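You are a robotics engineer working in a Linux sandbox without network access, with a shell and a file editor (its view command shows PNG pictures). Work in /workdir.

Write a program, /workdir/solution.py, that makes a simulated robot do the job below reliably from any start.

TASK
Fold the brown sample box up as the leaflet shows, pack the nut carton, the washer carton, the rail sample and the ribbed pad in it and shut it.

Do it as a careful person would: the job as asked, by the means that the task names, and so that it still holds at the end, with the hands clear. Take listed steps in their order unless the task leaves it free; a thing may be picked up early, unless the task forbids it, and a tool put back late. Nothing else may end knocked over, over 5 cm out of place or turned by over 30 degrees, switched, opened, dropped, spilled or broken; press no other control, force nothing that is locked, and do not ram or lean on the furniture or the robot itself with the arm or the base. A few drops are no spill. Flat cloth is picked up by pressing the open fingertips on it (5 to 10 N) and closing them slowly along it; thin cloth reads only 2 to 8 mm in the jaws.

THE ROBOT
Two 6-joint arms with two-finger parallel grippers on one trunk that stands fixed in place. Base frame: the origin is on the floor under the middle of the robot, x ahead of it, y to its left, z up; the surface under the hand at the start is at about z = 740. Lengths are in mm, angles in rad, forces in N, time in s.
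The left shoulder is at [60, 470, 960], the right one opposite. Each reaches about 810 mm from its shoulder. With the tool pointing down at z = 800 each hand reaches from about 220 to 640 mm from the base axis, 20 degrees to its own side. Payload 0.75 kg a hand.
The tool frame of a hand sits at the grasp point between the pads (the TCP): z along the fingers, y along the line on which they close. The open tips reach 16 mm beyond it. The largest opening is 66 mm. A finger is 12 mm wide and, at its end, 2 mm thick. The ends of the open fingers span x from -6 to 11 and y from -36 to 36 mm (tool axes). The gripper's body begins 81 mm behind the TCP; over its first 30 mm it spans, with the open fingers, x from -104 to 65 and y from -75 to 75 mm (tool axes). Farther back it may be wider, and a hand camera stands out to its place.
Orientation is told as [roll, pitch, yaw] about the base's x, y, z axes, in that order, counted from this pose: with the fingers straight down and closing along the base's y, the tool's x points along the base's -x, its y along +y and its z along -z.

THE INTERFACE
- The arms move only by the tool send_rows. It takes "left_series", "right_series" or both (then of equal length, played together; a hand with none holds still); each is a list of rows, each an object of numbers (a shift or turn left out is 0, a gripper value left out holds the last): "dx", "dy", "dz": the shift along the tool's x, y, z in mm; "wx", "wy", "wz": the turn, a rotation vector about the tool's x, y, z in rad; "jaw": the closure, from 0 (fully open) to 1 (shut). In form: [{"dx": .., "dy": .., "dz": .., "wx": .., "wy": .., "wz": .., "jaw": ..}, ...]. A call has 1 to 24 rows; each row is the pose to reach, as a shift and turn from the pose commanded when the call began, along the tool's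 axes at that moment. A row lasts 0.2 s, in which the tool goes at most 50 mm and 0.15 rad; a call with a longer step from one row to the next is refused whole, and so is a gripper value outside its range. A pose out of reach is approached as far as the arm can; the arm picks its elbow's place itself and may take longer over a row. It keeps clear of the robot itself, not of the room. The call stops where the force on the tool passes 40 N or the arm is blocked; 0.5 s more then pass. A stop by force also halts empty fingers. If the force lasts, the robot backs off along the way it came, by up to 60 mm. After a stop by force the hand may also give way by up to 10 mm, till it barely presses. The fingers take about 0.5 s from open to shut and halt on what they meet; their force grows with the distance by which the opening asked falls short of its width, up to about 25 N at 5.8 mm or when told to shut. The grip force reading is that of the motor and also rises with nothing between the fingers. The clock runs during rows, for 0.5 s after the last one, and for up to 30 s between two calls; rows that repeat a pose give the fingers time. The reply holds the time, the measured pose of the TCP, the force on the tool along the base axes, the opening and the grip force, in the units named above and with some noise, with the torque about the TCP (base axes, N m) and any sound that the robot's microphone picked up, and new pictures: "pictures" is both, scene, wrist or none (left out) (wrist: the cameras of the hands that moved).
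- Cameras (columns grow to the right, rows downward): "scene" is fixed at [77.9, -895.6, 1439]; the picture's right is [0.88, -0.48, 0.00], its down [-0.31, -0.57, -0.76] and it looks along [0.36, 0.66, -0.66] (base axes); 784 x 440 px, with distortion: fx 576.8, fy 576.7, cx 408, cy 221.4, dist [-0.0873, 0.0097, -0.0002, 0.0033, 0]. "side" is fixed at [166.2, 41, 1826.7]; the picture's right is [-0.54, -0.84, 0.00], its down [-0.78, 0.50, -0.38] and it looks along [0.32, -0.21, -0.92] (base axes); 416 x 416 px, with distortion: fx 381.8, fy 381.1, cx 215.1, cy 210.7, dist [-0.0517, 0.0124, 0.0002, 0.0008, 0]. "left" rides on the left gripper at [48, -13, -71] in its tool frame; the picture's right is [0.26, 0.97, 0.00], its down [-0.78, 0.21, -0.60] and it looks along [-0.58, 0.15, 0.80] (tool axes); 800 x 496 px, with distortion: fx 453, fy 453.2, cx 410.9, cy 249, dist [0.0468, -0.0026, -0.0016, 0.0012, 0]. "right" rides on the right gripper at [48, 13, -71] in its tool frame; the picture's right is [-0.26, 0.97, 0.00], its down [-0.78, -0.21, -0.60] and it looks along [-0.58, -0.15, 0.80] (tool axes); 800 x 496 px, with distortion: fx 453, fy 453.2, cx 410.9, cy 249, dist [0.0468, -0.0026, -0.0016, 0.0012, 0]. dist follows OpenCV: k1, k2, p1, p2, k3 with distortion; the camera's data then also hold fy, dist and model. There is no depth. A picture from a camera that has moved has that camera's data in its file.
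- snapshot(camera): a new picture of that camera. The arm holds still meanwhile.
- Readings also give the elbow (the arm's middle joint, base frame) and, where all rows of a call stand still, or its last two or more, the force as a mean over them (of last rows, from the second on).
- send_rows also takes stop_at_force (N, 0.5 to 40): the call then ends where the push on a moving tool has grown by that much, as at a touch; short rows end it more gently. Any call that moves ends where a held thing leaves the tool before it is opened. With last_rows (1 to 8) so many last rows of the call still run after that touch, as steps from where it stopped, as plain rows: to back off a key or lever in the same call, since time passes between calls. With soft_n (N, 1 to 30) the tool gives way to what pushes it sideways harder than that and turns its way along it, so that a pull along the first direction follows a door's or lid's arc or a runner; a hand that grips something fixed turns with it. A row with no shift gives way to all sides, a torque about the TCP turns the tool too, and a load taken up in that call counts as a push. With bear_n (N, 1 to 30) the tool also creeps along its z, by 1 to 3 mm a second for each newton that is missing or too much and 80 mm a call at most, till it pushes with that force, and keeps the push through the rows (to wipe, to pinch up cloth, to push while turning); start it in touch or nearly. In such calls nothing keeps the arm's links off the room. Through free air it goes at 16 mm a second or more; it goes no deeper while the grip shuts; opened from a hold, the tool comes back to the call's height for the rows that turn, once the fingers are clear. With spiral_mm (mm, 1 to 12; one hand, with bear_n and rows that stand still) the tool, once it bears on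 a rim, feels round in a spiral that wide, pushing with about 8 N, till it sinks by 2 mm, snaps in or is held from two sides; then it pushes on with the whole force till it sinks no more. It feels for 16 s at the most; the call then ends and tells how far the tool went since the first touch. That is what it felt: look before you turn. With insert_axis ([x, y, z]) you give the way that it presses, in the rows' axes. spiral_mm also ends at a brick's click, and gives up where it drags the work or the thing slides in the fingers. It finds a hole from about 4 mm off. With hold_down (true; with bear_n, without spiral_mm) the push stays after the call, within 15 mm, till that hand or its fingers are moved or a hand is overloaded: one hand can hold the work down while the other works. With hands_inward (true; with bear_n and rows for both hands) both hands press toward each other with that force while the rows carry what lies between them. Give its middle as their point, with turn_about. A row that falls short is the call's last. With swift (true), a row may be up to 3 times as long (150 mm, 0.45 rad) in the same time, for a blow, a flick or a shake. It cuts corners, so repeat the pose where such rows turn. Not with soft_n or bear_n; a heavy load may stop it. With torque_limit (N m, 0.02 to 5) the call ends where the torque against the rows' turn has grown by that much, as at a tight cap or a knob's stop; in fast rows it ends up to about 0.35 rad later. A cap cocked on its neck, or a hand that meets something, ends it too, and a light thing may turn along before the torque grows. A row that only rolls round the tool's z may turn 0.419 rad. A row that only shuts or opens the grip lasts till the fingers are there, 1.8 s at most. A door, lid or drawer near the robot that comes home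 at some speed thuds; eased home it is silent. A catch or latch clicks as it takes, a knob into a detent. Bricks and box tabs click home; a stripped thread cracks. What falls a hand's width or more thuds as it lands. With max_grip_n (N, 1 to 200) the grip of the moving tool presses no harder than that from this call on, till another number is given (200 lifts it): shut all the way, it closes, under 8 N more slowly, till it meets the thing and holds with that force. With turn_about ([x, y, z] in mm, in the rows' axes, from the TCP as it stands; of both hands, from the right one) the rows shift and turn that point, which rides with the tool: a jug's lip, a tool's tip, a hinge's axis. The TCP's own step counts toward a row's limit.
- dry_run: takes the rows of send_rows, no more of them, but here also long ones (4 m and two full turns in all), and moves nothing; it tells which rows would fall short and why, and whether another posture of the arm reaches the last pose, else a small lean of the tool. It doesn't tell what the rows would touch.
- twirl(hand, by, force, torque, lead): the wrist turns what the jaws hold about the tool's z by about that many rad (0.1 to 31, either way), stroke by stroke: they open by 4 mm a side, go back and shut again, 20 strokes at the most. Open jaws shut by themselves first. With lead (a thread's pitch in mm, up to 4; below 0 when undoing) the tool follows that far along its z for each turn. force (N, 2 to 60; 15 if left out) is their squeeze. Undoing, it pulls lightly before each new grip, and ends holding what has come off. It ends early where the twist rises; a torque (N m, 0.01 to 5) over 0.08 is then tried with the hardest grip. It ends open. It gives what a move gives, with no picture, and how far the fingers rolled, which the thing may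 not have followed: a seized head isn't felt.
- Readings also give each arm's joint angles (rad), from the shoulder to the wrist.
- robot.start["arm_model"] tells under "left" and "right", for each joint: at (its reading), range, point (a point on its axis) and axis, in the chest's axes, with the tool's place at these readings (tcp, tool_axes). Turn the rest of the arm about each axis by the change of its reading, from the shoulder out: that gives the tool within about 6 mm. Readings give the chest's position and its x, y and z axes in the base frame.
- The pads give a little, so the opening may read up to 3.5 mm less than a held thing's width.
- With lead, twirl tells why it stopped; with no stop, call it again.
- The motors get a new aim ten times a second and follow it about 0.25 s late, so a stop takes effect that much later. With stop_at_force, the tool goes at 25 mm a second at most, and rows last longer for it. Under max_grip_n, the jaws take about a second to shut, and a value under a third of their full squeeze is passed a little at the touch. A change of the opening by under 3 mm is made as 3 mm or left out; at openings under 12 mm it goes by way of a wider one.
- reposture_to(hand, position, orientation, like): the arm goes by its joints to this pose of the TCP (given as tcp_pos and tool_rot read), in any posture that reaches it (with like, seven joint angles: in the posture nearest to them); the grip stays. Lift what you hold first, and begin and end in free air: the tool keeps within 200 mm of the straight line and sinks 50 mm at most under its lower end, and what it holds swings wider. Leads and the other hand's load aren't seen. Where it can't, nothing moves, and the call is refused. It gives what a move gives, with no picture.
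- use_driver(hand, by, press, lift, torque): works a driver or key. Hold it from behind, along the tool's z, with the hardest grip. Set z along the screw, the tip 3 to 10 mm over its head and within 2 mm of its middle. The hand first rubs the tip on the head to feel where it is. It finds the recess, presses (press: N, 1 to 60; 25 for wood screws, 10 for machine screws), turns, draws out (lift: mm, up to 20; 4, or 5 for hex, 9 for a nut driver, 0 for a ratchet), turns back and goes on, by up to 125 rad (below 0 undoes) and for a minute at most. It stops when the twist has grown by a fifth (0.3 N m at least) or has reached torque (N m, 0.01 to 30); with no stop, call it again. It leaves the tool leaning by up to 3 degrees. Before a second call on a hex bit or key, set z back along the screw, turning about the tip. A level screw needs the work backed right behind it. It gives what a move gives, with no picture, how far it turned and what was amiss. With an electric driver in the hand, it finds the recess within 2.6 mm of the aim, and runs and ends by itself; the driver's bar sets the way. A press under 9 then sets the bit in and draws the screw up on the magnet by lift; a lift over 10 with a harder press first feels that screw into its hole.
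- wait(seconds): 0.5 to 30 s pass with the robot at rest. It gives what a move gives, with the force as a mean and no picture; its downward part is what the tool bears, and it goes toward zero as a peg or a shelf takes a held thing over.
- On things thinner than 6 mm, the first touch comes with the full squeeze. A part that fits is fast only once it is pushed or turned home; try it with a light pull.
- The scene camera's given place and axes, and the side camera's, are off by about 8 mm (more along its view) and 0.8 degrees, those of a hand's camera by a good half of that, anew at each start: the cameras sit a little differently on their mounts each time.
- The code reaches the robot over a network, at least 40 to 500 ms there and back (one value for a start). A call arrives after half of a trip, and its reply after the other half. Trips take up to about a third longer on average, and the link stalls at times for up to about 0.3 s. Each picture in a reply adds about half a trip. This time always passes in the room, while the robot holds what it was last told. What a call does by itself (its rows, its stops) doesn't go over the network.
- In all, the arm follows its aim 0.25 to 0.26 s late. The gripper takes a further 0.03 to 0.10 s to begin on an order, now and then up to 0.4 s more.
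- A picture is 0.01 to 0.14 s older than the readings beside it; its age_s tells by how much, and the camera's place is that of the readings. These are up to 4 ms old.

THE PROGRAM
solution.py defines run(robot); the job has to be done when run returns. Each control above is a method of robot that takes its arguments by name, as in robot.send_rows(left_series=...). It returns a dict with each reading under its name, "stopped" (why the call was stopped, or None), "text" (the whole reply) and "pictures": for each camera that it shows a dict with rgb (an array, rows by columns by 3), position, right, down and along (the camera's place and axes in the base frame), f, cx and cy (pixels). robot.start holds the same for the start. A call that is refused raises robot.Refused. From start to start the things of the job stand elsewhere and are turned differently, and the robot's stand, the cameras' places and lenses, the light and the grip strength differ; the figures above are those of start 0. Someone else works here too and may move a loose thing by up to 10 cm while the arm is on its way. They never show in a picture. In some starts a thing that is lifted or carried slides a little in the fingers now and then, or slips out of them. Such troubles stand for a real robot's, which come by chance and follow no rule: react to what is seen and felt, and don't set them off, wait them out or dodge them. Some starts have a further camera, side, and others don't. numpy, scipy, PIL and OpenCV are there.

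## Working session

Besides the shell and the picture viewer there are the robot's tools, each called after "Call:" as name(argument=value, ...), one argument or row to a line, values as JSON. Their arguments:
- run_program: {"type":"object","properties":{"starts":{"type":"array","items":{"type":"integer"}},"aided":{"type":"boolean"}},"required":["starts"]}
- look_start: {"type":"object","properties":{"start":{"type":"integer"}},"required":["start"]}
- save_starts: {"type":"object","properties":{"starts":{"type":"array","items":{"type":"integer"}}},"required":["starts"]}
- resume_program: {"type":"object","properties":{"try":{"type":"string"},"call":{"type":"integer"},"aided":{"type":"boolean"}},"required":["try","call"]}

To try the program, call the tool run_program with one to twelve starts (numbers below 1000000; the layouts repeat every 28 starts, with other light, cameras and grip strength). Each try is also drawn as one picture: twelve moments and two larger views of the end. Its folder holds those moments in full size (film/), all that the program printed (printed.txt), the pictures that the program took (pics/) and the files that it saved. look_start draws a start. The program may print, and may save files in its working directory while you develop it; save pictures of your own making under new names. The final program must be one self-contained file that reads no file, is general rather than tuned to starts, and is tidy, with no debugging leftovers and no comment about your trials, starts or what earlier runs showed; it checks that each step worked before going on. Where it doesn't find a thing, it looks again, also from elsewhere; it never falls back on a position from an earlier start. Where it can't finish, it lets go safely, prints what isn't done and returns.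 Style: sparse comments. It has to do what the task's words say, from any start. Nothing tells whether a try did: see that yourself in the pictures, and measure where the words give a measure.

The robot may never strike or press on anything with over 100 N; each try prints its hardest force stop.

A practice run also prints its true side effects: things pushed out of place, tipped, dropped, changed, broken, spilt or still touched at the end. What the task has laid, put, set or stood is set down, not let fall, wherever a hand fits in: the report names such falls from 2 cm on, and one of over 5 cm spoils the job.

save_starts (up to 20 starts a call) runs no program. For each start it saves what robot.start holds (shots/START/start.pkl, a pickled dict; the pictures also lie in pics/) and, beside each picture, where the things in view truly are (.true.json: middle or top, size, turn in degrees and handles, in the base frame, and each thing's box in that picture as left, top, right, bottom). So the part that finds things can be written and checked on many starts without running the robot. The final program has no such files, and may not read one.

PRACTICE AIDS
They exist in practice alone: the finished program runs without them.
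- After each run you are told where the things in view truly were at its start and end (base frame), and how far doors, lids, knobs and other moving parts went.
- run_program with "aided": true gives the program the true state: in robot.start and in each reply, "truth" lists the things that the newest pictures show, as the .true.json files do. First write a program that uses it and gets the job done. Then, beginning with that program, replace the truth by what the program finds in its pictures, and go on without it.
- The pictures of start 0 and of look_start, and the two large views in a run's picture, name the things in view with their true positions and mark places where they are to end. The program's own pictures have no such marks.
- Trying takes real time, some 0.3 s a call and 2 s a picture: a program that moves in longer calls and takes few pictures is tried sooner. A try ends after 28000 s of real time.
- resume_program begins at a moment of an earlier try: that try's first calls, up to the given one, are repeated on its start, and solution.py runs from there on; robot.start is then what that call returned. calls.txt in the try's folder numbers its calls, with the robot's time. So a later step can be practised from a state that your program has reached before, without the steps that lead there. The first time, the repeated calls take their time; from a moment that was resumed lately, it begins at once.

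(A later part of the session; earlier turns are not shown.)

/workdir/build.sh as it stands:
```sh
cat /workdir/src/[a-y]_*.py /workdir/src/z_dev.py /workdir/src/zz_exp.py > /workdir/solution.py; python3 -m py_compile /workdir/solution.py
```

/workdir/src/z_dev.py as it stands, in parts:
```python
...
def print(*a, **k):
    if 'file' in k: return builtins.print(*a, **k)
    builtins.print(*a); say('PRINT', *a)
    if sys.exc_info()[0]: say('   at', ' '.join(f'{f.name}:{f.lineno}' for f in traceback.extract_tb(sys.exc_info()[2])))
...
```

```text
truly, parts that move: brown sample box left front ear turns from 90 (shut) to 0 (open) degrees: -0 at the start, -27.6 to 149.7 on the way, 89.6 at the end; brown sample box lid turns from 90 (shut) to 0 (open) degrees: 0 at the start, -0.5 to 94.5 on the way, 94.5 at the end; brown sample box left side turns from 90 (shut) to 0 (open) degrees: 0 at the start, 0 to 146 on the way, 89.8 at the end; brown sample box lid flap turns from 90 (shut) to 0 (open) degrees: 0 at the start, 0 to 112.5 on the way, 85.2 at the end; brown sample box front wall turns from 90 (shut) to 0 (open) degrees: -0 at the start, -0 to 90.8 on the way, 89.5 at the end; brown sample box wall top turns from 90 (shut) to 0 (open) degrees: -0 at the start, -0.1 to 98.9 on the way, 80.8 at the end; brown sample box inner wall turns from 90 (shut) to 0 (open) degrees: 0 at the start, 0 to 109.4 on the way, 98.3 at the end; brown sample box right lid wing turns from 90 (shut) to 0 (open) degrees: 0 at the start, 0 to 155.1 on the way, 91 at the end
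The box is folded, packed and shut.

start 239: the program ran to its end; ended at 902 s after 407 calls; force stops 0; side effects: none; picture: runs/076_start239/film.png
truly, at the start (base frame, mm): brown sample box middle [409.0, -120.0, 741.0], turned 3.0 degrees; nut carton middle [449.0, 279.0, 749.0], turned -140.0 degrees; brown sample box inside top [409.0, -118.0, 743.0], turned 3.0 degrees; washer carton middle [594.0, 213.0, 749.0], turned 0.0 degrees; rail sample middle [354.0, -354.0, 750.0], turned 156.0 degrees; ribbed pad middle [558.0, -402.0, 749.0], turned -141.0 degrees; brown sample box lid middle [399.0, 76.0, 741.0], turned to 0.0 degrees (shut 90.0, open 0.0); brown sample box left lid wing middle [289.0, 74.0, 741.0], turned to 0.0 degrees (shut 90.0, open 0.0); brown sample box back wall middle [404.0, -19.0, 741.0], turned to -0.0 degrees (shut 90.0, open 0.0); brown sample box left back ear middle [284.0, -26.0, 741.0], turned to 0.0 degrees (shut 90.0, open 0.0); brown sample box lid flap middle [395.0, 167.0, 741.0], turned to 0.0 degrees (shut 90.0, open 0.0); brown sample box right lid wing middle [509.0, 85.0, 741.0], turned to 0.0 degrees (shut 90.0, open 0.0); brown sample box left side middle [289.0, -126.0, 741.0], turned to 0.0 degrees (shut 90.0, open 0.0); brown sample box right back ear middle [525.0, -13.0, 741.0], turned to 0.0 degrees (shut 90.0, open 0.0); brown sample box left front ear middle [294.0, -228.0, 741.0], turned to -0.0 degrees (shut 90.0, open 0.0); brown sample box front wall middle [415.0, -220.0, 741.0], turned to -0.0 degrees (shut 90.0, open 0.0)
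truly, at the end (base frame, mm): brown sample box middle [409.0, -49.0, 741.0], turned -8.0 degrees; nut carton middle [457.0, -41.0, 752.0], turned 84.0 degrees; washer carton middle [370.0, -17.0, 752.0], turned -98.0 degrees; rail sample middle [412.0, -31.0, 753.0], turned -98.0 degrees; brown sample box wall top middle [399.0, -121.0, 790.0], turned to 80.0 degrees (shut 90.0, open 0.0); brown sample box front wall middle [399.0, -125.0, 766.0], turned to 89.5 degrees (shut 90.0, open 0.0); brown sample box inner wall middle [400.0, -118.0, 767.0], turned to 99.0 degrees (shut 90.0, open 0.0); brown sample box lid flap middle [400.0, -113.0, 765.0], turned to 85.6 degrees (shut 90.0, open 0.0); brown sample box left front ear middle [332.0, -112.0, 766.0], turned to 89.6 degrees (shut 90.0, open 0.0); brown sample box right front ear middle [466.0, -130.0, 766.0], turned to 89.6 degrees (shut 90.0, open 0.0); brown sample box back wall middle [420.0, 28.0, 766.0], turned to 87.8 degrees (shut 90.0, open 0.0); brown sample box lid middle [410.0, -42.0, 787.0], turned to 94.2 degrees (shut 90.0, open 0.0); brown sample box left back ear middle [350.0, 34.0, 766.0], turned to 89.4 degrees (shut 90.0, open 0.0); brown sample box right back ear middle [488.0, 15.0, 766.0], turned to 89.5 degrees (shut 90.0, open 0.0); brown sample box left lid wing middle [320.0, -32.0, 769.0], turned to 94.5 degrees (shut 90.0, open 0.0); brown sample box left side middle [313.0, -35.0, 766.0], turned to 89.5 degrees (shut 90.0, open 0.0)
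truly, parts that move: brown sample box lid turns from 90 (shut) to 0 (open) degrees: 0 at the start, -0.4 to 94.2 on the way, 94.2 at the end; brown sample box left lid wing turns from 90 (shut) to 0 (open) degrees: 0 at the start, 0 to 159.5 on the way, 94.5 at the end; brown sample box back wall turns from 90 (shut) to 0 (open) degrees: -0 at the start, -0.1 to 90.5 on the way, 87.8 at the end; brown sample box left back ear turns from 90 (shut) to 0 (open) degrees: 0 at the start, -27.9 to 150.2 on the way, 89.4 at the end; brown sample box lid flap turns from 90 (shut) to 0 (open) degrees: 0 at the start, 0 to 118.2 on the way, 85.6 at the end; brown sample box right lid wing turns from 90 (shut) to 0 (open) degrees: 0 at the start, 0 to 153.6 on the way, 90.5 at the end; brown sample box left side turns from 90 (shut) to 0 (open) degrees: 0 at the start, 0 to 146.7 on the way, 89.5 at the end; brown sample box right back ear turns from 90 (shut) to 0 (open) degrees: 0 at the start, -20.5 to 152.2 on the way, 89.5 at the end
The box is folded, packed and shut.

start 240: the program ran to its end; ended at 1055 s after 462 calls; force stops 0; side effects: none; picture: runs/076_start240/film.png
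truly, at the start (base frame, mm): brown sample box middle [376.0, -80.0, 741.0], turned 31.0 degrees; nut carton middle [307.0, 253.0, 749.0], turned -50.0 degrees; brown sample box inside top [375.0, -79.0, 743.0], turned 31.0 degrees; washer carton middle [523.0, 269.0, 749.0], turned 98.0 degrees; rail sample middle [304.0, -340.0, 750.0], turned -142.0 degrees; ribbed pad middle [540.0, -375.0, 749.0], turned -171.0 degrees; brown sample box back wall middle [324.0, 6.0, 741.0], turned to -0.0 degrees (shut 90.0, open 0.0); brown sample box lid middle [274.0, 87.0, 741.0], turned to -0.0 degrees (shut 90.0, open 0.0); brown sample box right back ear middle [427.0, 68.0, 741.0], turned to 0.0 degrees (shut 90.0, open 0.0); brown sample box right lid wing middle [367.0, 147.0, 741.0], turned to 0.0 degrees (shut 90.0, open 0.0); brown sample box inner wall middle [457.0, -213.0, 741.0], turned to -0.0 degrees (shut 90.0, open 0.0); brown sample box wall top middle [443.0, -190.0, 741.0], turned to -0.0 degrees (shut 90.0, open 0.0); brown sample box left front ear middle [326.0, -231.0, 741.0], turned to -0.0 degrees (shut 90.0, open 0.0); brown sample box front wall middle [429.0, -167.0, 741.0], turned to -0.0 degrees (shut 90.0, open 0.0); brown sample box lid flap middle [227.0, 165.0, 741.0], turned to 0.0 degrees (shut 90.0, open 0.0); brown sample box right side middle [479.0, -18.0, 741.0], turned to 0.0 degrees (shut 90.0, open 0.0)
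truly, at the end (base frame, mm): brown sample box middle [404.0, -43.0, 741.0], turned -7.0 degrees; nut carton middle [452.0, -32.0, 752.0], turned -94.0 degrees; brown sample box inside top [404.0, -41.0, 743.0], turned -7.0 degrees; washer carton middle [362.0, -9.0, 752.0], turned 84.0 degrees; rail sample middle [410.0, -22.0, 753.0], turned -97.0 degrees; ribbed pad middle [360.0, -75.0, 752.0], turned -97.0 degrees; brown sample box wall top middle [396.0, -116.0, 790.0], turned to 80.4 degrees (shut 90.0, open 0.0); brown sample box front wall middle [395.0, -119.0, 766.0], turned to 89.5 degrees (shut 90.0, open 0.0); brown sample box inner wall middle [396.0, -112.0, 767.0], turned to 98.7 degrees (shut 90.0, open 0.0); brown sample box lid flap middle [397.0, -107.0, 765.0], turned to 85.3 degrees (shut 90.0, open 0.0); brown sample box left front ear middle [329.0, -108.0, 766.0], turned to 89.6 degrees (shut 90.0, open 0.0); brown sample box right front ear middle [463.0, -123.0, 766.0], turned to 89.6 degrees (shut 90.0, open 0.0); brown sample box back wall middle [413.0, 35.0, 766.0], turned to 87.6 degrees (shut 90.0, open 0.0); brown sample box lid middle [405.0, -36.0, 787.0], turned to 94.4 degrees (shut 90.0, open 0.0); brown sample box left back ear middle [344.0, 38.0, 766.0], turned to 89.6 degrees (shut 90.0, open 0.0); brown sample box right back ear middle [482.0, 22.0, 766.0], turned to 89.4 degrees (shut 90.0, open 0.0)
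truly, parts that move: brown sample box back wall turns from 90 (shut) to 0 (open) degrees: -0 at the start, -0.3 to 90.5 on the way, 87.6 at the end; brown sample box lid turns from 90 (shut) to 0 (open) degrees: -0 at the start, -0.2 to 94.4 on the way, 94.4 at the end; brown sample box right back ear turns from 90 (shut) to 0 (open) degrees: 0 at the start, -13.6 to 150.5 on the way, 89.4 at the end; brown sample box right lid wing turns from 90 (shut) to 0 (open) degrees: 0 at the start, 0 to 164 on the way, 97.1 at the end; brown sample box inner wall turns from 90 (shut) to 0 (open) degrees: -0 at the start, -0 to 109.7 on the way, 98.7 at the end; brown sample box wall top turns from 90 (shut) to 0 (open) degrees: -0 at the start, -0.1 to 97.8 on the way, 80.4 at the end; brown sample box left front ear turns from 90 (shut) to 0 (open) degrees: -0 at the start, -29.1 to 150.1 on the way, 89.6 at the end; brown sample box front wall turns from 90 (shut) to 0 (open) degrees: -0 at the start, -0 to 91 on the way, 89.5 at the end
slide the flat box within reach: stopped in row 4 (left hand): the held thing left the tool; the commanded pose is now the measured one
The box is folded, packed and shut.

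start 241: the program ran to its end; ended at 987 s after 434 calls; force stops 0; side effects: none; picture: runs/076_start241/film.png
truly, at the start (base frame, mm): brown sample box middle [433.0, -69.0, 741.0], turned 13.0 degrees; nut carton middle [297.0, 290.0, 749.0], turned -47.0 degrees; brown sample box inside top [433.0, -67.0, 743.0], turned 13.0 degrees; washer carton middle [631.0, 256.0, 749.0], turned 20.0 degrees; rail sample middle [353.0, -321.0, 750.0], turned 35.0 degrees; ribbed pad middle [526.0, -328.0, 749.0], turned -85.0 degrees; brown sample box left front ear middle [340.0, -196.0, 741.0], turned to -0.0 degrees (shut 90.0, open 0.0); brown sample box front wall middle [456.0, -167.0, 741.0], turned to -0.0 degrees (shut 90.0, open 0.0); brown sample box wall top middle [463.0, -193.0, 741.0], turned to -0.0 degrees (shut 90.0, open 0.0); brown sample box inner wall middle [469.0, -219.0, 741.0], turned to 0.0 degrees (shut 90.0, open 0.0); brown sample box left side middle [316.0, -96.0, 741.0], turned to 0.0 degrees (shut 90.0, open 0.0); brown sample box left lid wing middle [280.0, 100.0, 741.0], turned to 0.0 degrees (shut 90.0, open 0.0); brown sample box lid middle [388.0, 122.0, 741.0], turned to 0.0 degrees (shut 90.0, open 0.0); brown sample box lid flap middle [366.0, 211.0, 741.0], turned to 0.0 degrees (shut 90.0, open 0.0); brown sample box left back ear middle [293.0, 1.0, 741.0], turned to 0.0 degrees (shut 90.0, open 0.0); brown sample box back wall middle [410.0, 30.0, 741.0], turned to -0.0 degrees (shut 90.0, open 0.0)
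truly, at the end (base frame, mm): brown sample box middle [402.0, -48.0, 741.0], turned -8.0 degrees; nut carton middle [451.0, -39.0, 752.0], turned -96.0 degrees; brown sample box inside top [402.0, -47.0, 743.0], turned -8.0 degrees; washer carton middle [358.0, -17.0, 752.0], turned -97.0 degrees; ribbed pad middle [354.0, -79.0, 752.0], turned -8.0 degrees; brown sample box wall top middle [392.0, -121.0, 790.0], turned to 80.9 degrees (shut 90.0, open 0.0); brown sample box front wall middle [391.0, -124.0, 766.0], turned to 89.5 degrees (shut 90.0, open 0.0); brown sample box inner wall middle [392.0, -117.0, 767.0], turned to 98.1 degrees (shut 90.0, open 0.0); brown sample box lid flap middle [393.0, -113.0, 765.0], turned to 87.2 degrees (shut 90.0, open 0.0); brown sample box left front ear middle [325.0, -112.0, 766.0], turned to 89.6 degrees (shut 90.0, open 0.0); brown sample box right front ear middle [459.0, -130.0, 766.0], turned to 89.6 degrees (shut 90.0, open 0.0); brown sample box back wall middle [413.0, 28.0, 766.0], turned to 89.1 degrees (shut 90.0, open 0.0); brown sample box lid middle [403.0, -43.0, 787.0], turned to 92.9 degrees (shut 90.0, open 0.0); brown sample box left back ear middle [343.0, 34.0, 766.0], turned to 89.5 degrees (shut 90.0, open 0.0); brown sample box right back ear middle [481.0, 15.0, 766.0], turned to 90.0 degrees (shut 90.0, open 0.0); brown sample box left lid wing middle [312.0, -32.0, 769.0], turned to 92.6 degrees (shut 90.0, open 0.0)
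truly, parts that move: brown sample box left front ear turns from 90 (shut) to 0 (open) degrees: -0 at the start, -27.3 to 149.3 on the way, 89.6 at the end; brown sample box front wall turns from 90 (shut) to 0 (open) degrees: -0 at the start, -0 to 91.2 on the way, 89.5 at the end; brown sample box wall top turns from 90 (shut) to 0 (open) degrees: -0 at the start, -0.1 to 99.1 on the way, 80.9 at the end; brown sample box inner wall turns from 90 (shut) to 0 (open) degrees: 0 at the start, -0.6 to 107.9 on the way, 98.1 at the end; brown sample box left side turns from 90 (shut) to 0 (open) degrees: 0 at the start, 0 to 145.9 on the way, 89.4 at the end; brown sample box left lid wing turns from 90 (shut) to 0 (open) degrees: 0 at the start, 0 to 156.2 on the way, 92.6 at the end; brown sample box lid turns from 90 (shut) to 0 (open) degrees: 0 at the start, -0.1 to 92.9 on the way, 92.9 at the end; brown sample box lid flap turns from 90 (shut) to 0 (open) degrees: 0 at the start, 0 to 116.4 on the way, 87.2 at the end
The box is folded, packed and shut.

start 242: the program ran to its end; ended at 906 s after 381 calls; force stops 0; side effects: none; picture: runs/076_start242/film.png
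truly, at the start (base frame, mm): brown sample box middle [445.0, 13.0, 741.0], turned -13.0 degrees; nut carton middle [370.0, 394.0, 749.0], turned -102.0 degrees; brown sample box inside top [445.0, 14.0, 743.0], turned -13.0 degrees; washer carton middle [457.0, 367.0, 749.0], turned -59.0 degrees; rail sample middle [542.0, -270.0, 750.0], turned 152.0 degrees; ribbed pad middle [573.0, -351.0, 749.0], turned -93.0 degrees; brown sample box left back ear middle [350.0, 137.0, 741.0], turned to 0.0 degrees (shut 90.0, open 0.0); brown sample box left side middle [327.0, 40.0, 741.0], turned to 0.0 degrees (shut 90.0, open 0.0); brown sample box left front ear middle [305.0, -60.0, 741.0], turned to -0.0 degrees (shut 90.0, open 0.0); brown sample box inner wall middle [410.0, -138.0, 741.0], turned to 0.0 degrees (shut 90.0, open 0.0); brown sample box wall top middle [416.0, -112.0, 741.0], turned to -0.0 degrees (shut 90.0, open 0.0); brown sample box front wall middle [422.0, -85.0, 741.0], turned to -0.0 degrees (shut 90.0, open 0.0); brown sample box left lid wing middle [382.0, 232.0, 741.0], turned to 0.0 degrees (shut 90.0, open 0.0); brown sample box back wall middle [468.0, 111.0, 741.0], turned to -0.0 degrees (shut 90.0, open 0.0); brown sample box lid middle [489.0, 204.0, 741.0], turned to 0.0 degrees (shut 90.0, open 0.0); brown sample box right front ear middle [539.0, -114.0, 741.0], turned to -0.0 degrees (shut 90.0, open 0.0)
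truly, at the end (base frame, mm): brown sample box middle [408.0, -44.0, 741.0], turned -10.0 degrees; nut carton middle [459.0, -39.0, 752.0], turned -97.0 degrees; brown sample box inside top [408.0, -43.0, 743.0], turned -10.0 degrees; washer carton middle [370.0, -4.0, 752.0], turned -99.0 degrees; rail sample middle [414.0, -23.0, 753.0], turned -99.0 degrees; ribbed pad middle [361.0, -70.0, 752.0], turned -9.0 degrees; brown sample box wall top middle [396.0, -117.0, 790.0], turned to 80.9 degrees (shut 90.0, open 0.0); brown sample box front wall middle [395.0, -120.0, 766.0], turned to 89.5 degrees (shut 90.0, open 0.0); brown sample box inner wall middle [396.0, -113.0, 767.0], turned to 98.2 degrees (shut 90.0, open 0.0); brown sample box lid flap middle [397.0, -109.0, 765.0], turned to 86.0 degrees (shut 90.0, open 0.0); brown sample box left front ear middle [329.0, -106.0, 766.0], turned to 89.6 degrees (shut 90.0, open 0.0); brown sample box right front ear middle [462.0, -128.0, 766.0], turned to 89.6 degrees (shut 90.0, open 0.0); brown sample box back wall middle [421.0, 32.0, 766.0], turned to 88.1 degrees (shut 90.0, open 0.0); brown sample box lid middle [409.0, -38.0, 787.0], turned to 93.8 degrees (shut 90.0, open 0.0); brown sample box left back ear middle [351.0, 40.0, 766.0], turned to 89.5 degrees (shut 90.0, open 0.0); brown sample box right back ear middle [489.0, 16.0, 766.0], turned to 90.5 degrees (shut 90.0, open 0.0)
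truly, parts that move: brown sample box left back ear turns from 90 (shut) to 0 (open) degrees: 0 at the start, -27.9 to 152 on the way, 89.5 at the end; brown sample box left side turns from 90 (shut) to 0 (open) degrees: 0 at the start, 0 to 146.6 on the way, 89.5 at the end; brown sample box left front ear turns from 90 (shut) to 0 (open) degrees: -0 at the start, -27.9 to 151.7 on the way, 89.6 at the end; brown sample box inner wall turns from 90 (shut) to 0 (open) degrees: 0 at the start, 0 to 108.7 on the way, 98.2 at the end; brown sample box wall top turns from 90 (shut) to 0 (open) degrees: -0 at the start, -0 to 99.2 on the way, 80.9 at the end; brown sample box front wall turns from 90 (shut) to 0 (open) degrees: -0 at the start, -0.1 to 90.8 on the way, 89.5 at the end; brown sample box left lid wing turns from 90 (shut) to 0 (open) degrees: 0 at the start, 0 to 161.5 on the way, 95.9 at the end; brown sample box back wall turns from 90 (shut) to 0 (open) degrees: -0 at the start, -0.1 to 90.5 on the way, 88.1 at the end
The box is folded, packed and shut.

start 243: the program ran to its end; ended at 1500 s after 665 calls; force stops 1, the hardest at 40 N; side effects: none; picture: runs/076_start243/film.png
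truly, at the start (base frame, mm): brown sample box middle [380.0, -118.0, 741.0], turned 159.0 degrees; nut carton middle [382.0, 148.0, 749.0], turned 35.0 degrees; brown sample box inside top [380.0, -119.0, 743.0], turned 159.0 degrees; washer carton middle [324.0, 278.0, 749.0], turned -137.0 degrees; rail sample middle [537.0, -373.0, 750.0], turned -65.0 degrees; ribbed pad middle [436.0, -452.0, 749.0], turned 69.0 degrees; brown sample box right front ear middle [304.0, 21.0, 741.0], turned to -0.0 degrees (shut 90.0, open 0.0); brown sample box inner wall middle [435.0, 27.0, 741.0], turned to 0.0 degrees (shut 90.0, open 0.0); brown sample box wall top middle [426.0, 2.0, 741.0], turned to -0.0 degrees (shut 90.0, open 0.0); brown sample box front wall middle [416.0, -24.0, 741.0], turned to -0.0 degrees (shut 90.0, open 0.0); brown sample box right side middle [267.0, -75.0, 741.0], turned to 0.0 degrees (shut 90.0, open 0.0); brown sample box left lid wing middle [413.0, -343.0, 741.0], turned to 0.0 degrees (shut 90.0, open 0.0); brown sample box left back ear middle [458.0, -254.0, 741.0], turned to 0.0 degrees (shut 90.0, open 0.0); brown sample box lid middle [311.0, -301.0, 741.0], turned to 0.0 degrees (shut 90.0, open 0.0); brown sample box left front ear middle [529.0, -65.0, 741.0], turned to -0.0 degrees (shut 90.0, open 0.0); brown sample box lid flap middle [279.0, -387.0, 741.0], turned to 0.0 degrees (shut 90.0, open 0.0)
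truly, at the end (base frame, mm): brown sample box middle [384.0, 20.0, 780.0], turned -169.0 degrees; nut carton middle [410.0, 311.0, 749.0], turned 36.0 degrees; brown sample box inside top [384.0, 18.0, 780.0], turned -169.0 degrees; washer carton middle [310.0, 340.0, 749.0], turned -140.0 degrees; rail sample middle [537.0, -373.0, 750.0], turned -65.0 degrees; ribbed pad middle [436.0, -452.0, 749.0], turned 69.0 degrees; brown sample box right back ear middle [330.0, -66.0, 765.0], turned to 93.9 degrees (shut 90.0, open 0.0); brown sample box wall top middle [376.0, 58.0, 859.0], turned to 80.0 degrees (shut 90.0, open 0.0); brown sample box left back ear middle [468.0, -43.0, 763.0], turned to 84.3 degrees (shut 90.0, open 0.0); brown sample box back wall middle [402.0, -69.0, 742.0], turned to 30.3 degrees (shut 90.0, open 0.0); brown sample box right side middle [291.0, -11.0, 801.0], turned to 88.7 degrees (shut 90.0, open 0.0); brown sample box inner wall middle [374.0, 67.0, 837.0], turned to 99.0 degrees (shut 90.0, open 0.0); brown sample box left side middle [481.0, 27.0, 801.0], turned to 88.7 degrees (shut 90.0, open 0.0); brown sample box front wall middle [373.0, 73.0, 840.0], turned to 89.5 degrees (shut 90.0, open 0.0); brown sample box lid middle [420.0, -162.0, 742.0], turned to -0.1 degrees (shut 90.0, open 0.0); brown sample box right front ear middle [307.0, 57.0, 838.0], turned to 89.6 degrees (shut 90.0, open 0.0)
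truly, parts that move: brown sample box right front ear turns from 90 (shut) to 0 (open) degrees: -0 at the start, -21.7 to 154.8 on the way, 89.6 at the end; brown sample box inner wall turns from 90 (shut) to 0 (open) degrees: 0 at the start, 0 to 109.9 on the way, 99 at the end; brown sample box wall top turns from 90 (shut) to 0 (open) degrees: -0 at the start, -0.1 to 98.2 on the way, 80 at the end; brown sample box front wall turns from 90 (shut) to 0 (open) degrees: -0 at the start, -0.1 to 91.2 on the way, 89.5 at the end; brown sample box right side turns from 90 (shut) to 0 (open) degrees: 0 at the start, 0 to 143.9 on the way, 88.7 at the end; brown sample box left lid wing turns from 90 (shut) to 0 (open) degrees: 0 at the start, 0 to 172 on the way, 102.1 at the end; brown sample box left back ear turns from 90 (shut) to 0 (open) degrees: 0 at the start, -18.7 to 144.7 on the way, 84.3 at the end; brown sample box lid turns from 90 (shut) to 0 (open) degrees: 0 at the start, -0.3 to 14.4 on the way, -0.1 at the end
slide the flat box within reach: stopped in row 4 (right hand): the force on the tool passed its limit at 40 N (the readings are from after the stop); the commanded pose is now the measured one
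turn the wings and the flap in: the wing does not stay folded
turn the wings and the flap in: the wing does not stay folded
turn the wings and the flap in: the wing does not stay folded
turn the wings and the flap in: the wing does not stay folded
Not done: turn the wings and the flap in, pack the nut carton, pack the washer carton, pack the rail sample, pack the ribbed pad, shut the lid

start 246: the program ran to its end; ended at 953 s after 381 calls; force stops 1, the hardest at 40 N; side effects: none; picture: runs/076_start246/film.png
truly, at the start (base frame, mm): brown sample box middle [391.0, -27.0, 741.0], turned -1.0 degrees; nut carton middle [401.0, 390.0, 749.0], turned -74.0 degrees; brown sample box inside top [391.0, -25.0, 743.0], turned -1.0 degrees; washer carton middle [616.0, 335.0, 749.0], turned 121.0 degrees; rail sample middle [299.0, -327.0, 750.0], turned -104.0 degrees; ribbed pad middle [593.0, -235.0, 749.0], turned -45.0 degrees; brown sample box left front ear middle [269.0, -128.0, 741.0], turned to -0.0 degrees (shut 90.0, open 0.0); brown sample box wall top middle [389.0, -155.0, 741.0], turned to -0.0 degrees (shut 90.0, open 0.0); brown sample box front wall middle [389.0, -128.0, 741.0], turned to -0.0 degrees (shut 90.0, open 0.0); brown sample box inner wall middle [389.0, -182.0, 741.0], turned to 0.0 degrees (shut 90.0, open 0.0); brown sample box left side middle [270.0, -26.0, 741.0], turned to 0.0 degrees (shut 90.0, open 0.0); brown sample box left lid wing middle [283.0, 174.0, 741.0], turned to 0.0 degrees (shut 90.0, open 0.0); brown sample box lid middle [393.0, 169.0, 741.0], turned to 0.0 degrees (shut 90.0, open 0.0); brown sample box left back ear middle [272.0, 75.0, 741.0], turned to 0.0 degrees (shut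 90.0, open 0.0); brown sample box back wall middle [392.0, 74.0, 741.0], turned to -0.0 degrees (shut 90.0, open 0.0); brown sample box right front ear middle [510.0, -131.0, 741.0], turned to -0.0 degrees (shut 90.0, open 0.0)
truly, at the end (base frame, mm): brown sample box middle [413.0, -45.0, 741.0], turned -7.0 degrees; nut carton middle [460.0, -34.0, 752.0], turned -94.0 degrees; washer carton middle [370.0, -9.0, 752.0], turned 83.0 degrees; rail sample middle [414.0, -25.0, 753.0], turned -98.0 degrees; brown sample box wall top middle [404.0, -118.0, 790.0], turned to 80.6 degrees (shut 90.0, open 0.0); brown sample box front wall middle [404.0, -121.0, 766.0], turned to 89.5 degrees (shut 90.0, open 0.0); brown sample box inner wall middle [405.0, -114.0, 767.0], turned to 98.4 degrees (shut 90.0, open 0.0); brown sample box left front ear middle [338.0, -110.0, 766.0], turned to 89.6 degrees (shut 90.0, open 0.0); brown sample box lid flap middle [405.0, -110.0, 765.0], turned to 85.5 degrees (shut 90.0, open 0.0); brown sample box back wall middle [422.0, 32.0, 766.0], turned to 87.7 degrees (shut 90.0, open 0.0); brown sample box lid middle [414.0, -38.0, 787.0], turned to 94.3 degrees (shut 90.0, open 0.0); brown sample box left back ear middle [353.0, 36.0, 766.0], turned to 89.4 degrees (shut 90.0, open 0.0); brown sample box right back ear middle [491.0, 20.0, 766.0], turned to 89.4 degrees (shut 90.0, open 0.0); brown sample box left lid wing middle [323.0, -30.0, 769.0], turned to 93.6 degrees (shut 90.0, open 0.0); brown sample box left side middle [317.0, -34.0, 766.0], turned to 89.6 degrees (shut 90.0, open 0.0); brown sample box right lid wing middle [504.0, -51.0, 769.0], turned to 92.8 degrees (shut 90.0, open 0.0)
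truly, parts that move: brown sample box left front ear turns from 90 (shut) to 0 (open) degrees: -0 at the start, -24.5 to 153.9 on the way, 89.6 at the end; brown sample box wall top turns from 90 (shut) to 0 (open) degrees: -0 at the start, -0.1 to 99.5 on the way, 80.6 at the end; brown sample box front wall turns from 90 (shut) to 0 (open) degrees: -0 at the start, -0 to 90.9 on the way, 89.5 at the end; brown sample box inner wall turns from 90 (shut) to 0 (open) degrees: 0 at the start, 0 to 109.5 on the way, 98.4 at the end; brown sample box left side turns from 90 (shut) to 0 (open) degrees: 0 at the start, 0 to 144.9 on the way, 89.6 at the end; brown sample box left lid wing turns from 90 (shut) to 0 (open) degrees: 0 at the start, 0 to 157.8 on the way, 93.6 at the end; brown sample box lid turns from 90 (shut) to 0 (open) degrees: 0 at the start, -0.1 to 94.3 on the way, 94.3 at the end; brown sample box left back ear turns from 90 (shut) to 0 (open) degrees: 0 at the start, -24.5 to 151.9 on the way, 89.4 at the end
turn the wings and the flap in: stopped in row 3 (right hand): the force on the tool passed its limit at 40 N (the readings are from after the stop); the commanded pose is now the measured one
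The box is folded, packed and shut.

start 247: the program ran to its end; ended at 1004 s after 453 calls; force stops 0; side effects: none; picture: runs/076_start247/film.png
truly, at the start (base frame, mm): brown sample box middle [427.0, 13.0, 741.0], turned 36.0 degrees; nut carton middle [413.0, 371.0, 749.0], turned 47.0 degrees; brown sample box inside top [426.0, 15.0, 743.0], turned 36.0 degrees; washer carton middle [578.0, 340.0, 749.0], turned -107.0 degrees; rail sample middle [678.0, -265.0, 750.0], turned -133.0 degrees; ribbed pad middle [521.0, -248.0, 749.0], turned 2.0 degrees; brown sample box right lid wing middle [399.0, 239.0, 741.0], turned to 0.0 degrees (shut 90.0, open 0.0); brown sample box lid middle [312.0, 172.0, 741.0], turned to 0.0 degrees (shut 90.0, open 0.0); brown sample box right back ear middle [466.0, 165.0, 741.0], turned to 0.0 degrees (shut 90.0, open 0.0); brown sample box back wall middle [368.0, 95.0, 741.0], turned to -0.0 degrees (shut 90.0, open 0.0); brown sample box lid flap middle [258.0, 246.0, 741.0], turned to 0.0 degrees (shut 90.0, open 0.0); brown sample box left side middle [329.0, -58.0, 741.0], turned to 0.0 degrees (shut 90.0, open 0.0); brown sample box left front ear middle [390.0, -140.0, 741.0], turned to -0.0 degrees (shut 90.0, open 0.0); brown sample box left lid wing middle [221.0, 110.0, 741.0], turned to 0.0 degrees (shut 90.0, open 0.0); brown sample box right side middle [525.0, 84.0, 741.0], turned to 0.0 degrees (shut 90.0, open 0.0); brown sample box left back ear middle [271.0, 24.0, 741.0], turned to 0.0 degrees (shut 90.0, open 0.0)
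truly, at the end (base frame, mm): brown sample box middle [406.0, -54.0, 741.0], turned -9.0 degrees; nut carton middle [454.0, -48.0, 752.0], turned -97.0 degrees; brown sample box inside top [406.0, -52.0, 743.0], turned -9.0 degrees; washer carton middle [367.0, -19.0, 752.0], turned 81.0 degrees; rail sample middle [409.0, -34.0, 753.0], turned -99.0 degrees; ribbed pad middle [357.0, -84.0, 752.0], turned 80.0 degrees; brown sample box wall top middle [394.0, -127.0, 790.0], turned to 81.4 degrees (shut 90.0, open 0.0); brown sample box front wall middle [393.0, -130.0, 766.0], turned to 89.5 degrees (shut 90.0, open 0.0); brown sample box inner wall middle [395.0, -123.0, 767.0], turned to 97.7 degrees (shut 90.0, open 0.0); brown sample box lid flap middle [395.0, -118.0, 765.0], turned to 85.3 degrees (shut 90.0, open 0.0); brown sample box left front ear middle [327.0, -116.0, 766.0], turned to 89.6 degrees (shut 90.0, open 0.0); brown sample box right front ear middle [461.0, -137.0, 766.0], turned to 89.6 degrees (shut 90.0, open 0.0); brown sample box back wall middle [418.0, 23.0, 766.0], turned to 87.6 degrees (shut 90.0, open 0.0); brown sample box lid middle [407.0, -47.0, 787.0], turned to 94.5 degrees (shut 90.0, open 0.0); brown sample box left back ear middle [348.0, 30.0, 766.0], turned to 89.4 degrees (shut 90.0, open 0.0); brown sample box left lid wing middle [317.0, -35.0, 769.0], turned to 93.8 degrees (shut 90.0, open 0.0)
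truly, parts that move: brown sample box right lid wing turns from 90 (shut) to 0 (open) degrees: 0 at the start, 0 to 159.9 on the way, 94.5 at the end; brown sample box lid turns from 90 (shut) to 0 (open) degrees: 0 at the start, -0.1 to 94.5 on the way, 94.5 at the end; brown sample box right back ear turns from 90 (shut) to 0 (open) degrees: 0 at the start, -16.5 to 152.9 on the way, 89.5 at the end; brown sample box back wall turns from 90 (shut) to 0 (open) degrees: -0 at the start, -0.2 to 90.5 on the way, 87.6 at the end; brown sample box lid flap turns from 90 (shut) to 0 (open) degrees: 0 at the start, 0 to 115.3 on the way, 85.3 at the end; brown sample box left side turns from 90 (shut) to 0 (open) degrees: 0 at the start, 0 to 145.7 on the way, 89.6 at the end; brown sample box left front ear turns from 90 (shut) to 0 (open) degrees: -0 at the start, -26.7 to 149.8 on the way, 89.6 at the end; brown sample box left lid wing turns from 90 (shut) to 0 (open) degrees: 0 at the start, 0 to 158.2 on the way, 93.8 at the end
The box is folded, packed and shut.
```

View /workdir/runs/076_start243/film.png

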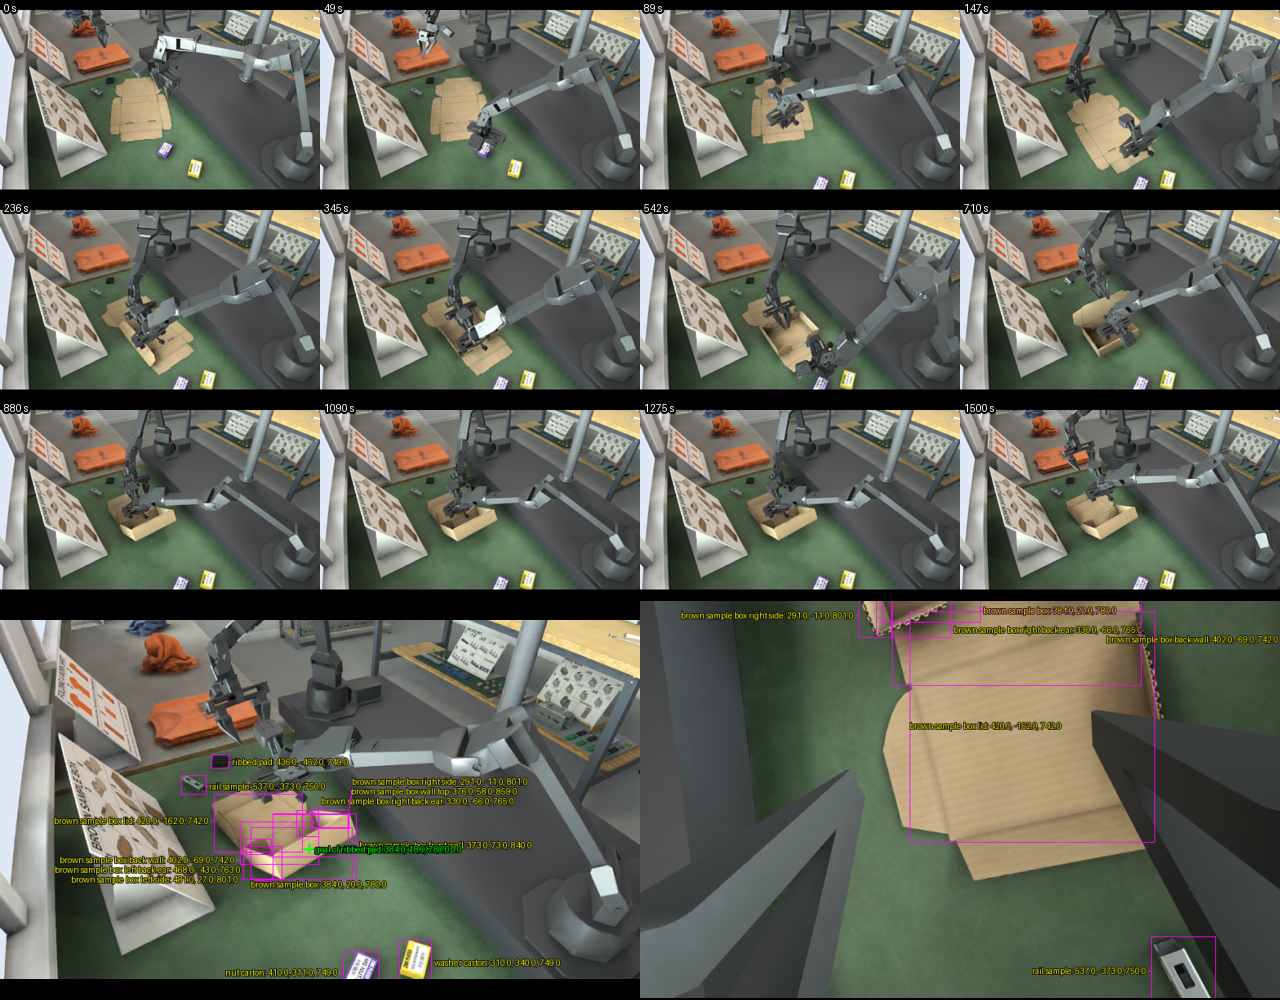

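```bash
cd /workdir && ls runs/076_start243 runs/076_start243/film; ls runs/076_start243/pics | grep png | tr '\n' ' '; head -5 runs/076_start243/calls.txt | cut -c1-300; grep -n -i "stop\|force" runs/076_start243/calls.txt | cut -c1-200 | head
```

```text
runs/076_start243:
calls.txt
film
film.png
pics
printed.txt
solution.py

runs/076_start243/film:
00_0s.png
01_49s.png
02_89s.png
03_147s.png
04_236s.png
05_345s.png
06_542s.png
07_710s.png
08_880s.png
09_1090s.png
10_1275s.png
11_1500s.png
000_left.png 000_right.png 000_scene.png 000_side.png 005_left.png 006_right.png 008_left.png 009_right.png 012_left.png 013_right.png 015_left.png 016_right.png 019_left.png 020_right.png 023_left.png 024_right.png 030_left.png 033_left.png 048_left.png 051_left.png 083_left.png 084_right.png 089_left.png 092_left.png 094_left.png 109_left.png 110_right.png 123_left.png 124_right.png 129_left.png 130_right.png 132_left.png 133_right.png 136_left.png 137_right.png 139_left.png 140_right.png 151_left.png 160_left.png 169_left.png 178_left.png 187_left.png 197_left.png 208_left.png 216_right.png 227_right.png 237_right.png 247_right.png 257_right.png 266_left.png 274_left.png 285_left.png 313_left.png 321_right.png 330_right.png 339_right.png 347_right.png 357_right.png 366_right.png 375_right.png 382_right.png 391_right.png 400_right.png 410_right.png 419_right.png 429_right.png 438_right.png 447_right.png 457_right.png 471_right.png 480_right.png 489_right.png 498_right.png 508_right.png 517_right.png 526_right.png 536_right.png 545_right.png 560_right.png 568_right.png 577_right.png 586_right.png 596_right.png 605_right.png 614_right.png 624_right.png 633_right.png 647_right.png 656_right.png 665_right.png 674_right.png 683_right.png 693_right.png 702_right.png 711_right.png 721_right.png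 1 1.1 s send_rows
2 2.2 s send_rows
3 6.1 s send_rows
4 6.3 s snapshot
5 6.7 s snapshot
```

```bash
cd /workdir && python3 - <<'EOF'
import cv2, numpy as np
d='runs/076_start243/pics/'
ims=[cv2.resize(cv2.imread(d+n+'_right.png'),(560,347)) for n in ('366','375','382','391','400','721')]
cv2.imwrite('v/a.png',np.vstack([np.hstack(ims[k:k+2]) for k in (0,2,4)]))
EOF
sed -n 355,400p runs/076_start243/calls.txt | tr '\n' ';'
```

```text
355 841.2 s send_rows;356 842.5 s send_rows;357 844.7 s send_rows;358 844.9 s snapshot;359 847.9 s send_rows;360 849.6 s send_rows;361 851.3 s send_rows;362 856.8 s send_rows;363 859.7 s send_rows;364 861.6 s send_rows;365 862.9 s send_rows;366 865.0 s send_rows;367 865.3 s snapshot;368 868.3 s send_rows;369 870.0 s send_rows;370 871.7 s send_rows;371 877.5 s send_rows;372 880.4 s send_rows;373 882.3 s send_rows;374 883.7 s send_rows;375 885.8 s send_rows;376 886.0 s snapshot;377 889.0 s send_rows;378 890.7 s send_rows;379 892.4 s send_rows;380 898.0 s send_rows;381 900.9 s send_rows;382 902.8 s send_rows;383 904.1 s send_rows;384 906.2 s send_rows;385 906.5 s snapshot;386 909.5 s send_rows;387 911.2 s send_rows;388 913.0 s send_rows;389 918.5 s send_rows;390 921.4 s send_rows;391 923.3 s send_rows;392 924.6 s send_rows;393 926.7 s send_rows;394 926.9 s snapshot;395 930.0 s send_rows;396 931.7 s send_rows;397 933.4 s send_rows;398 939.1 s send_rows;399 942.0 s send_rows;400 943.9 s send_rows;
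```

View /workdir/v/a.png

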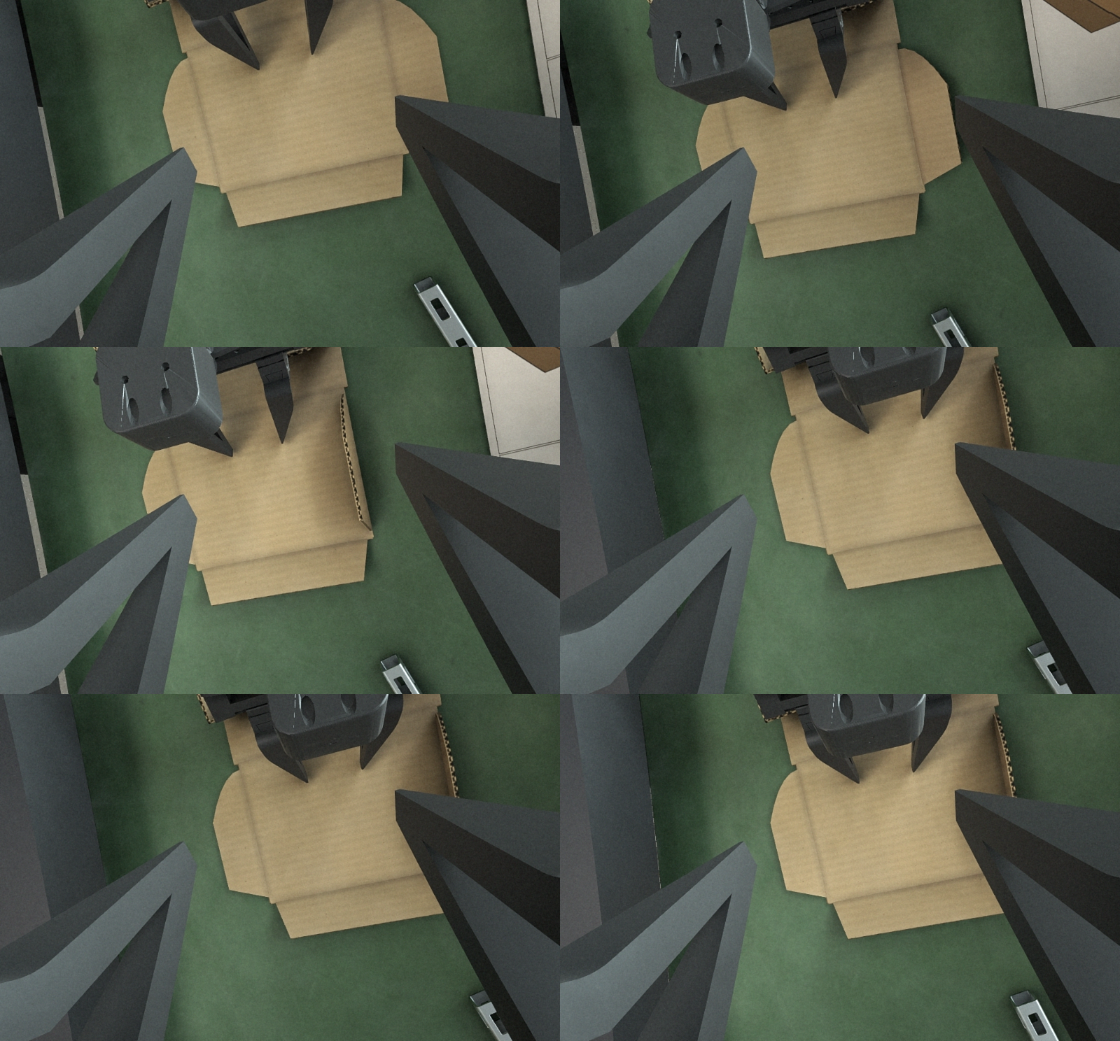

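```bash
cd /workdir && sh build.sh; python3 - <<'EOF'
import cv2, numpy as np
d='runs/076_start243/film/'
ims=[cv2.imread(d+n) for n in ('08_880s.png','09_1090s.png')]
print(ims[0].shape)
h,w=ims[0].shape[:2]
cv2.imwrite('v/a.png',np.hstack([cv2.resize(i[int(h*.1):int(h*.85),int(w*.2):int(w*.75)],None,fx=1.6,fy=1.6) for i in ims]))
EOF
```

```text
(400, 640, 3)
```

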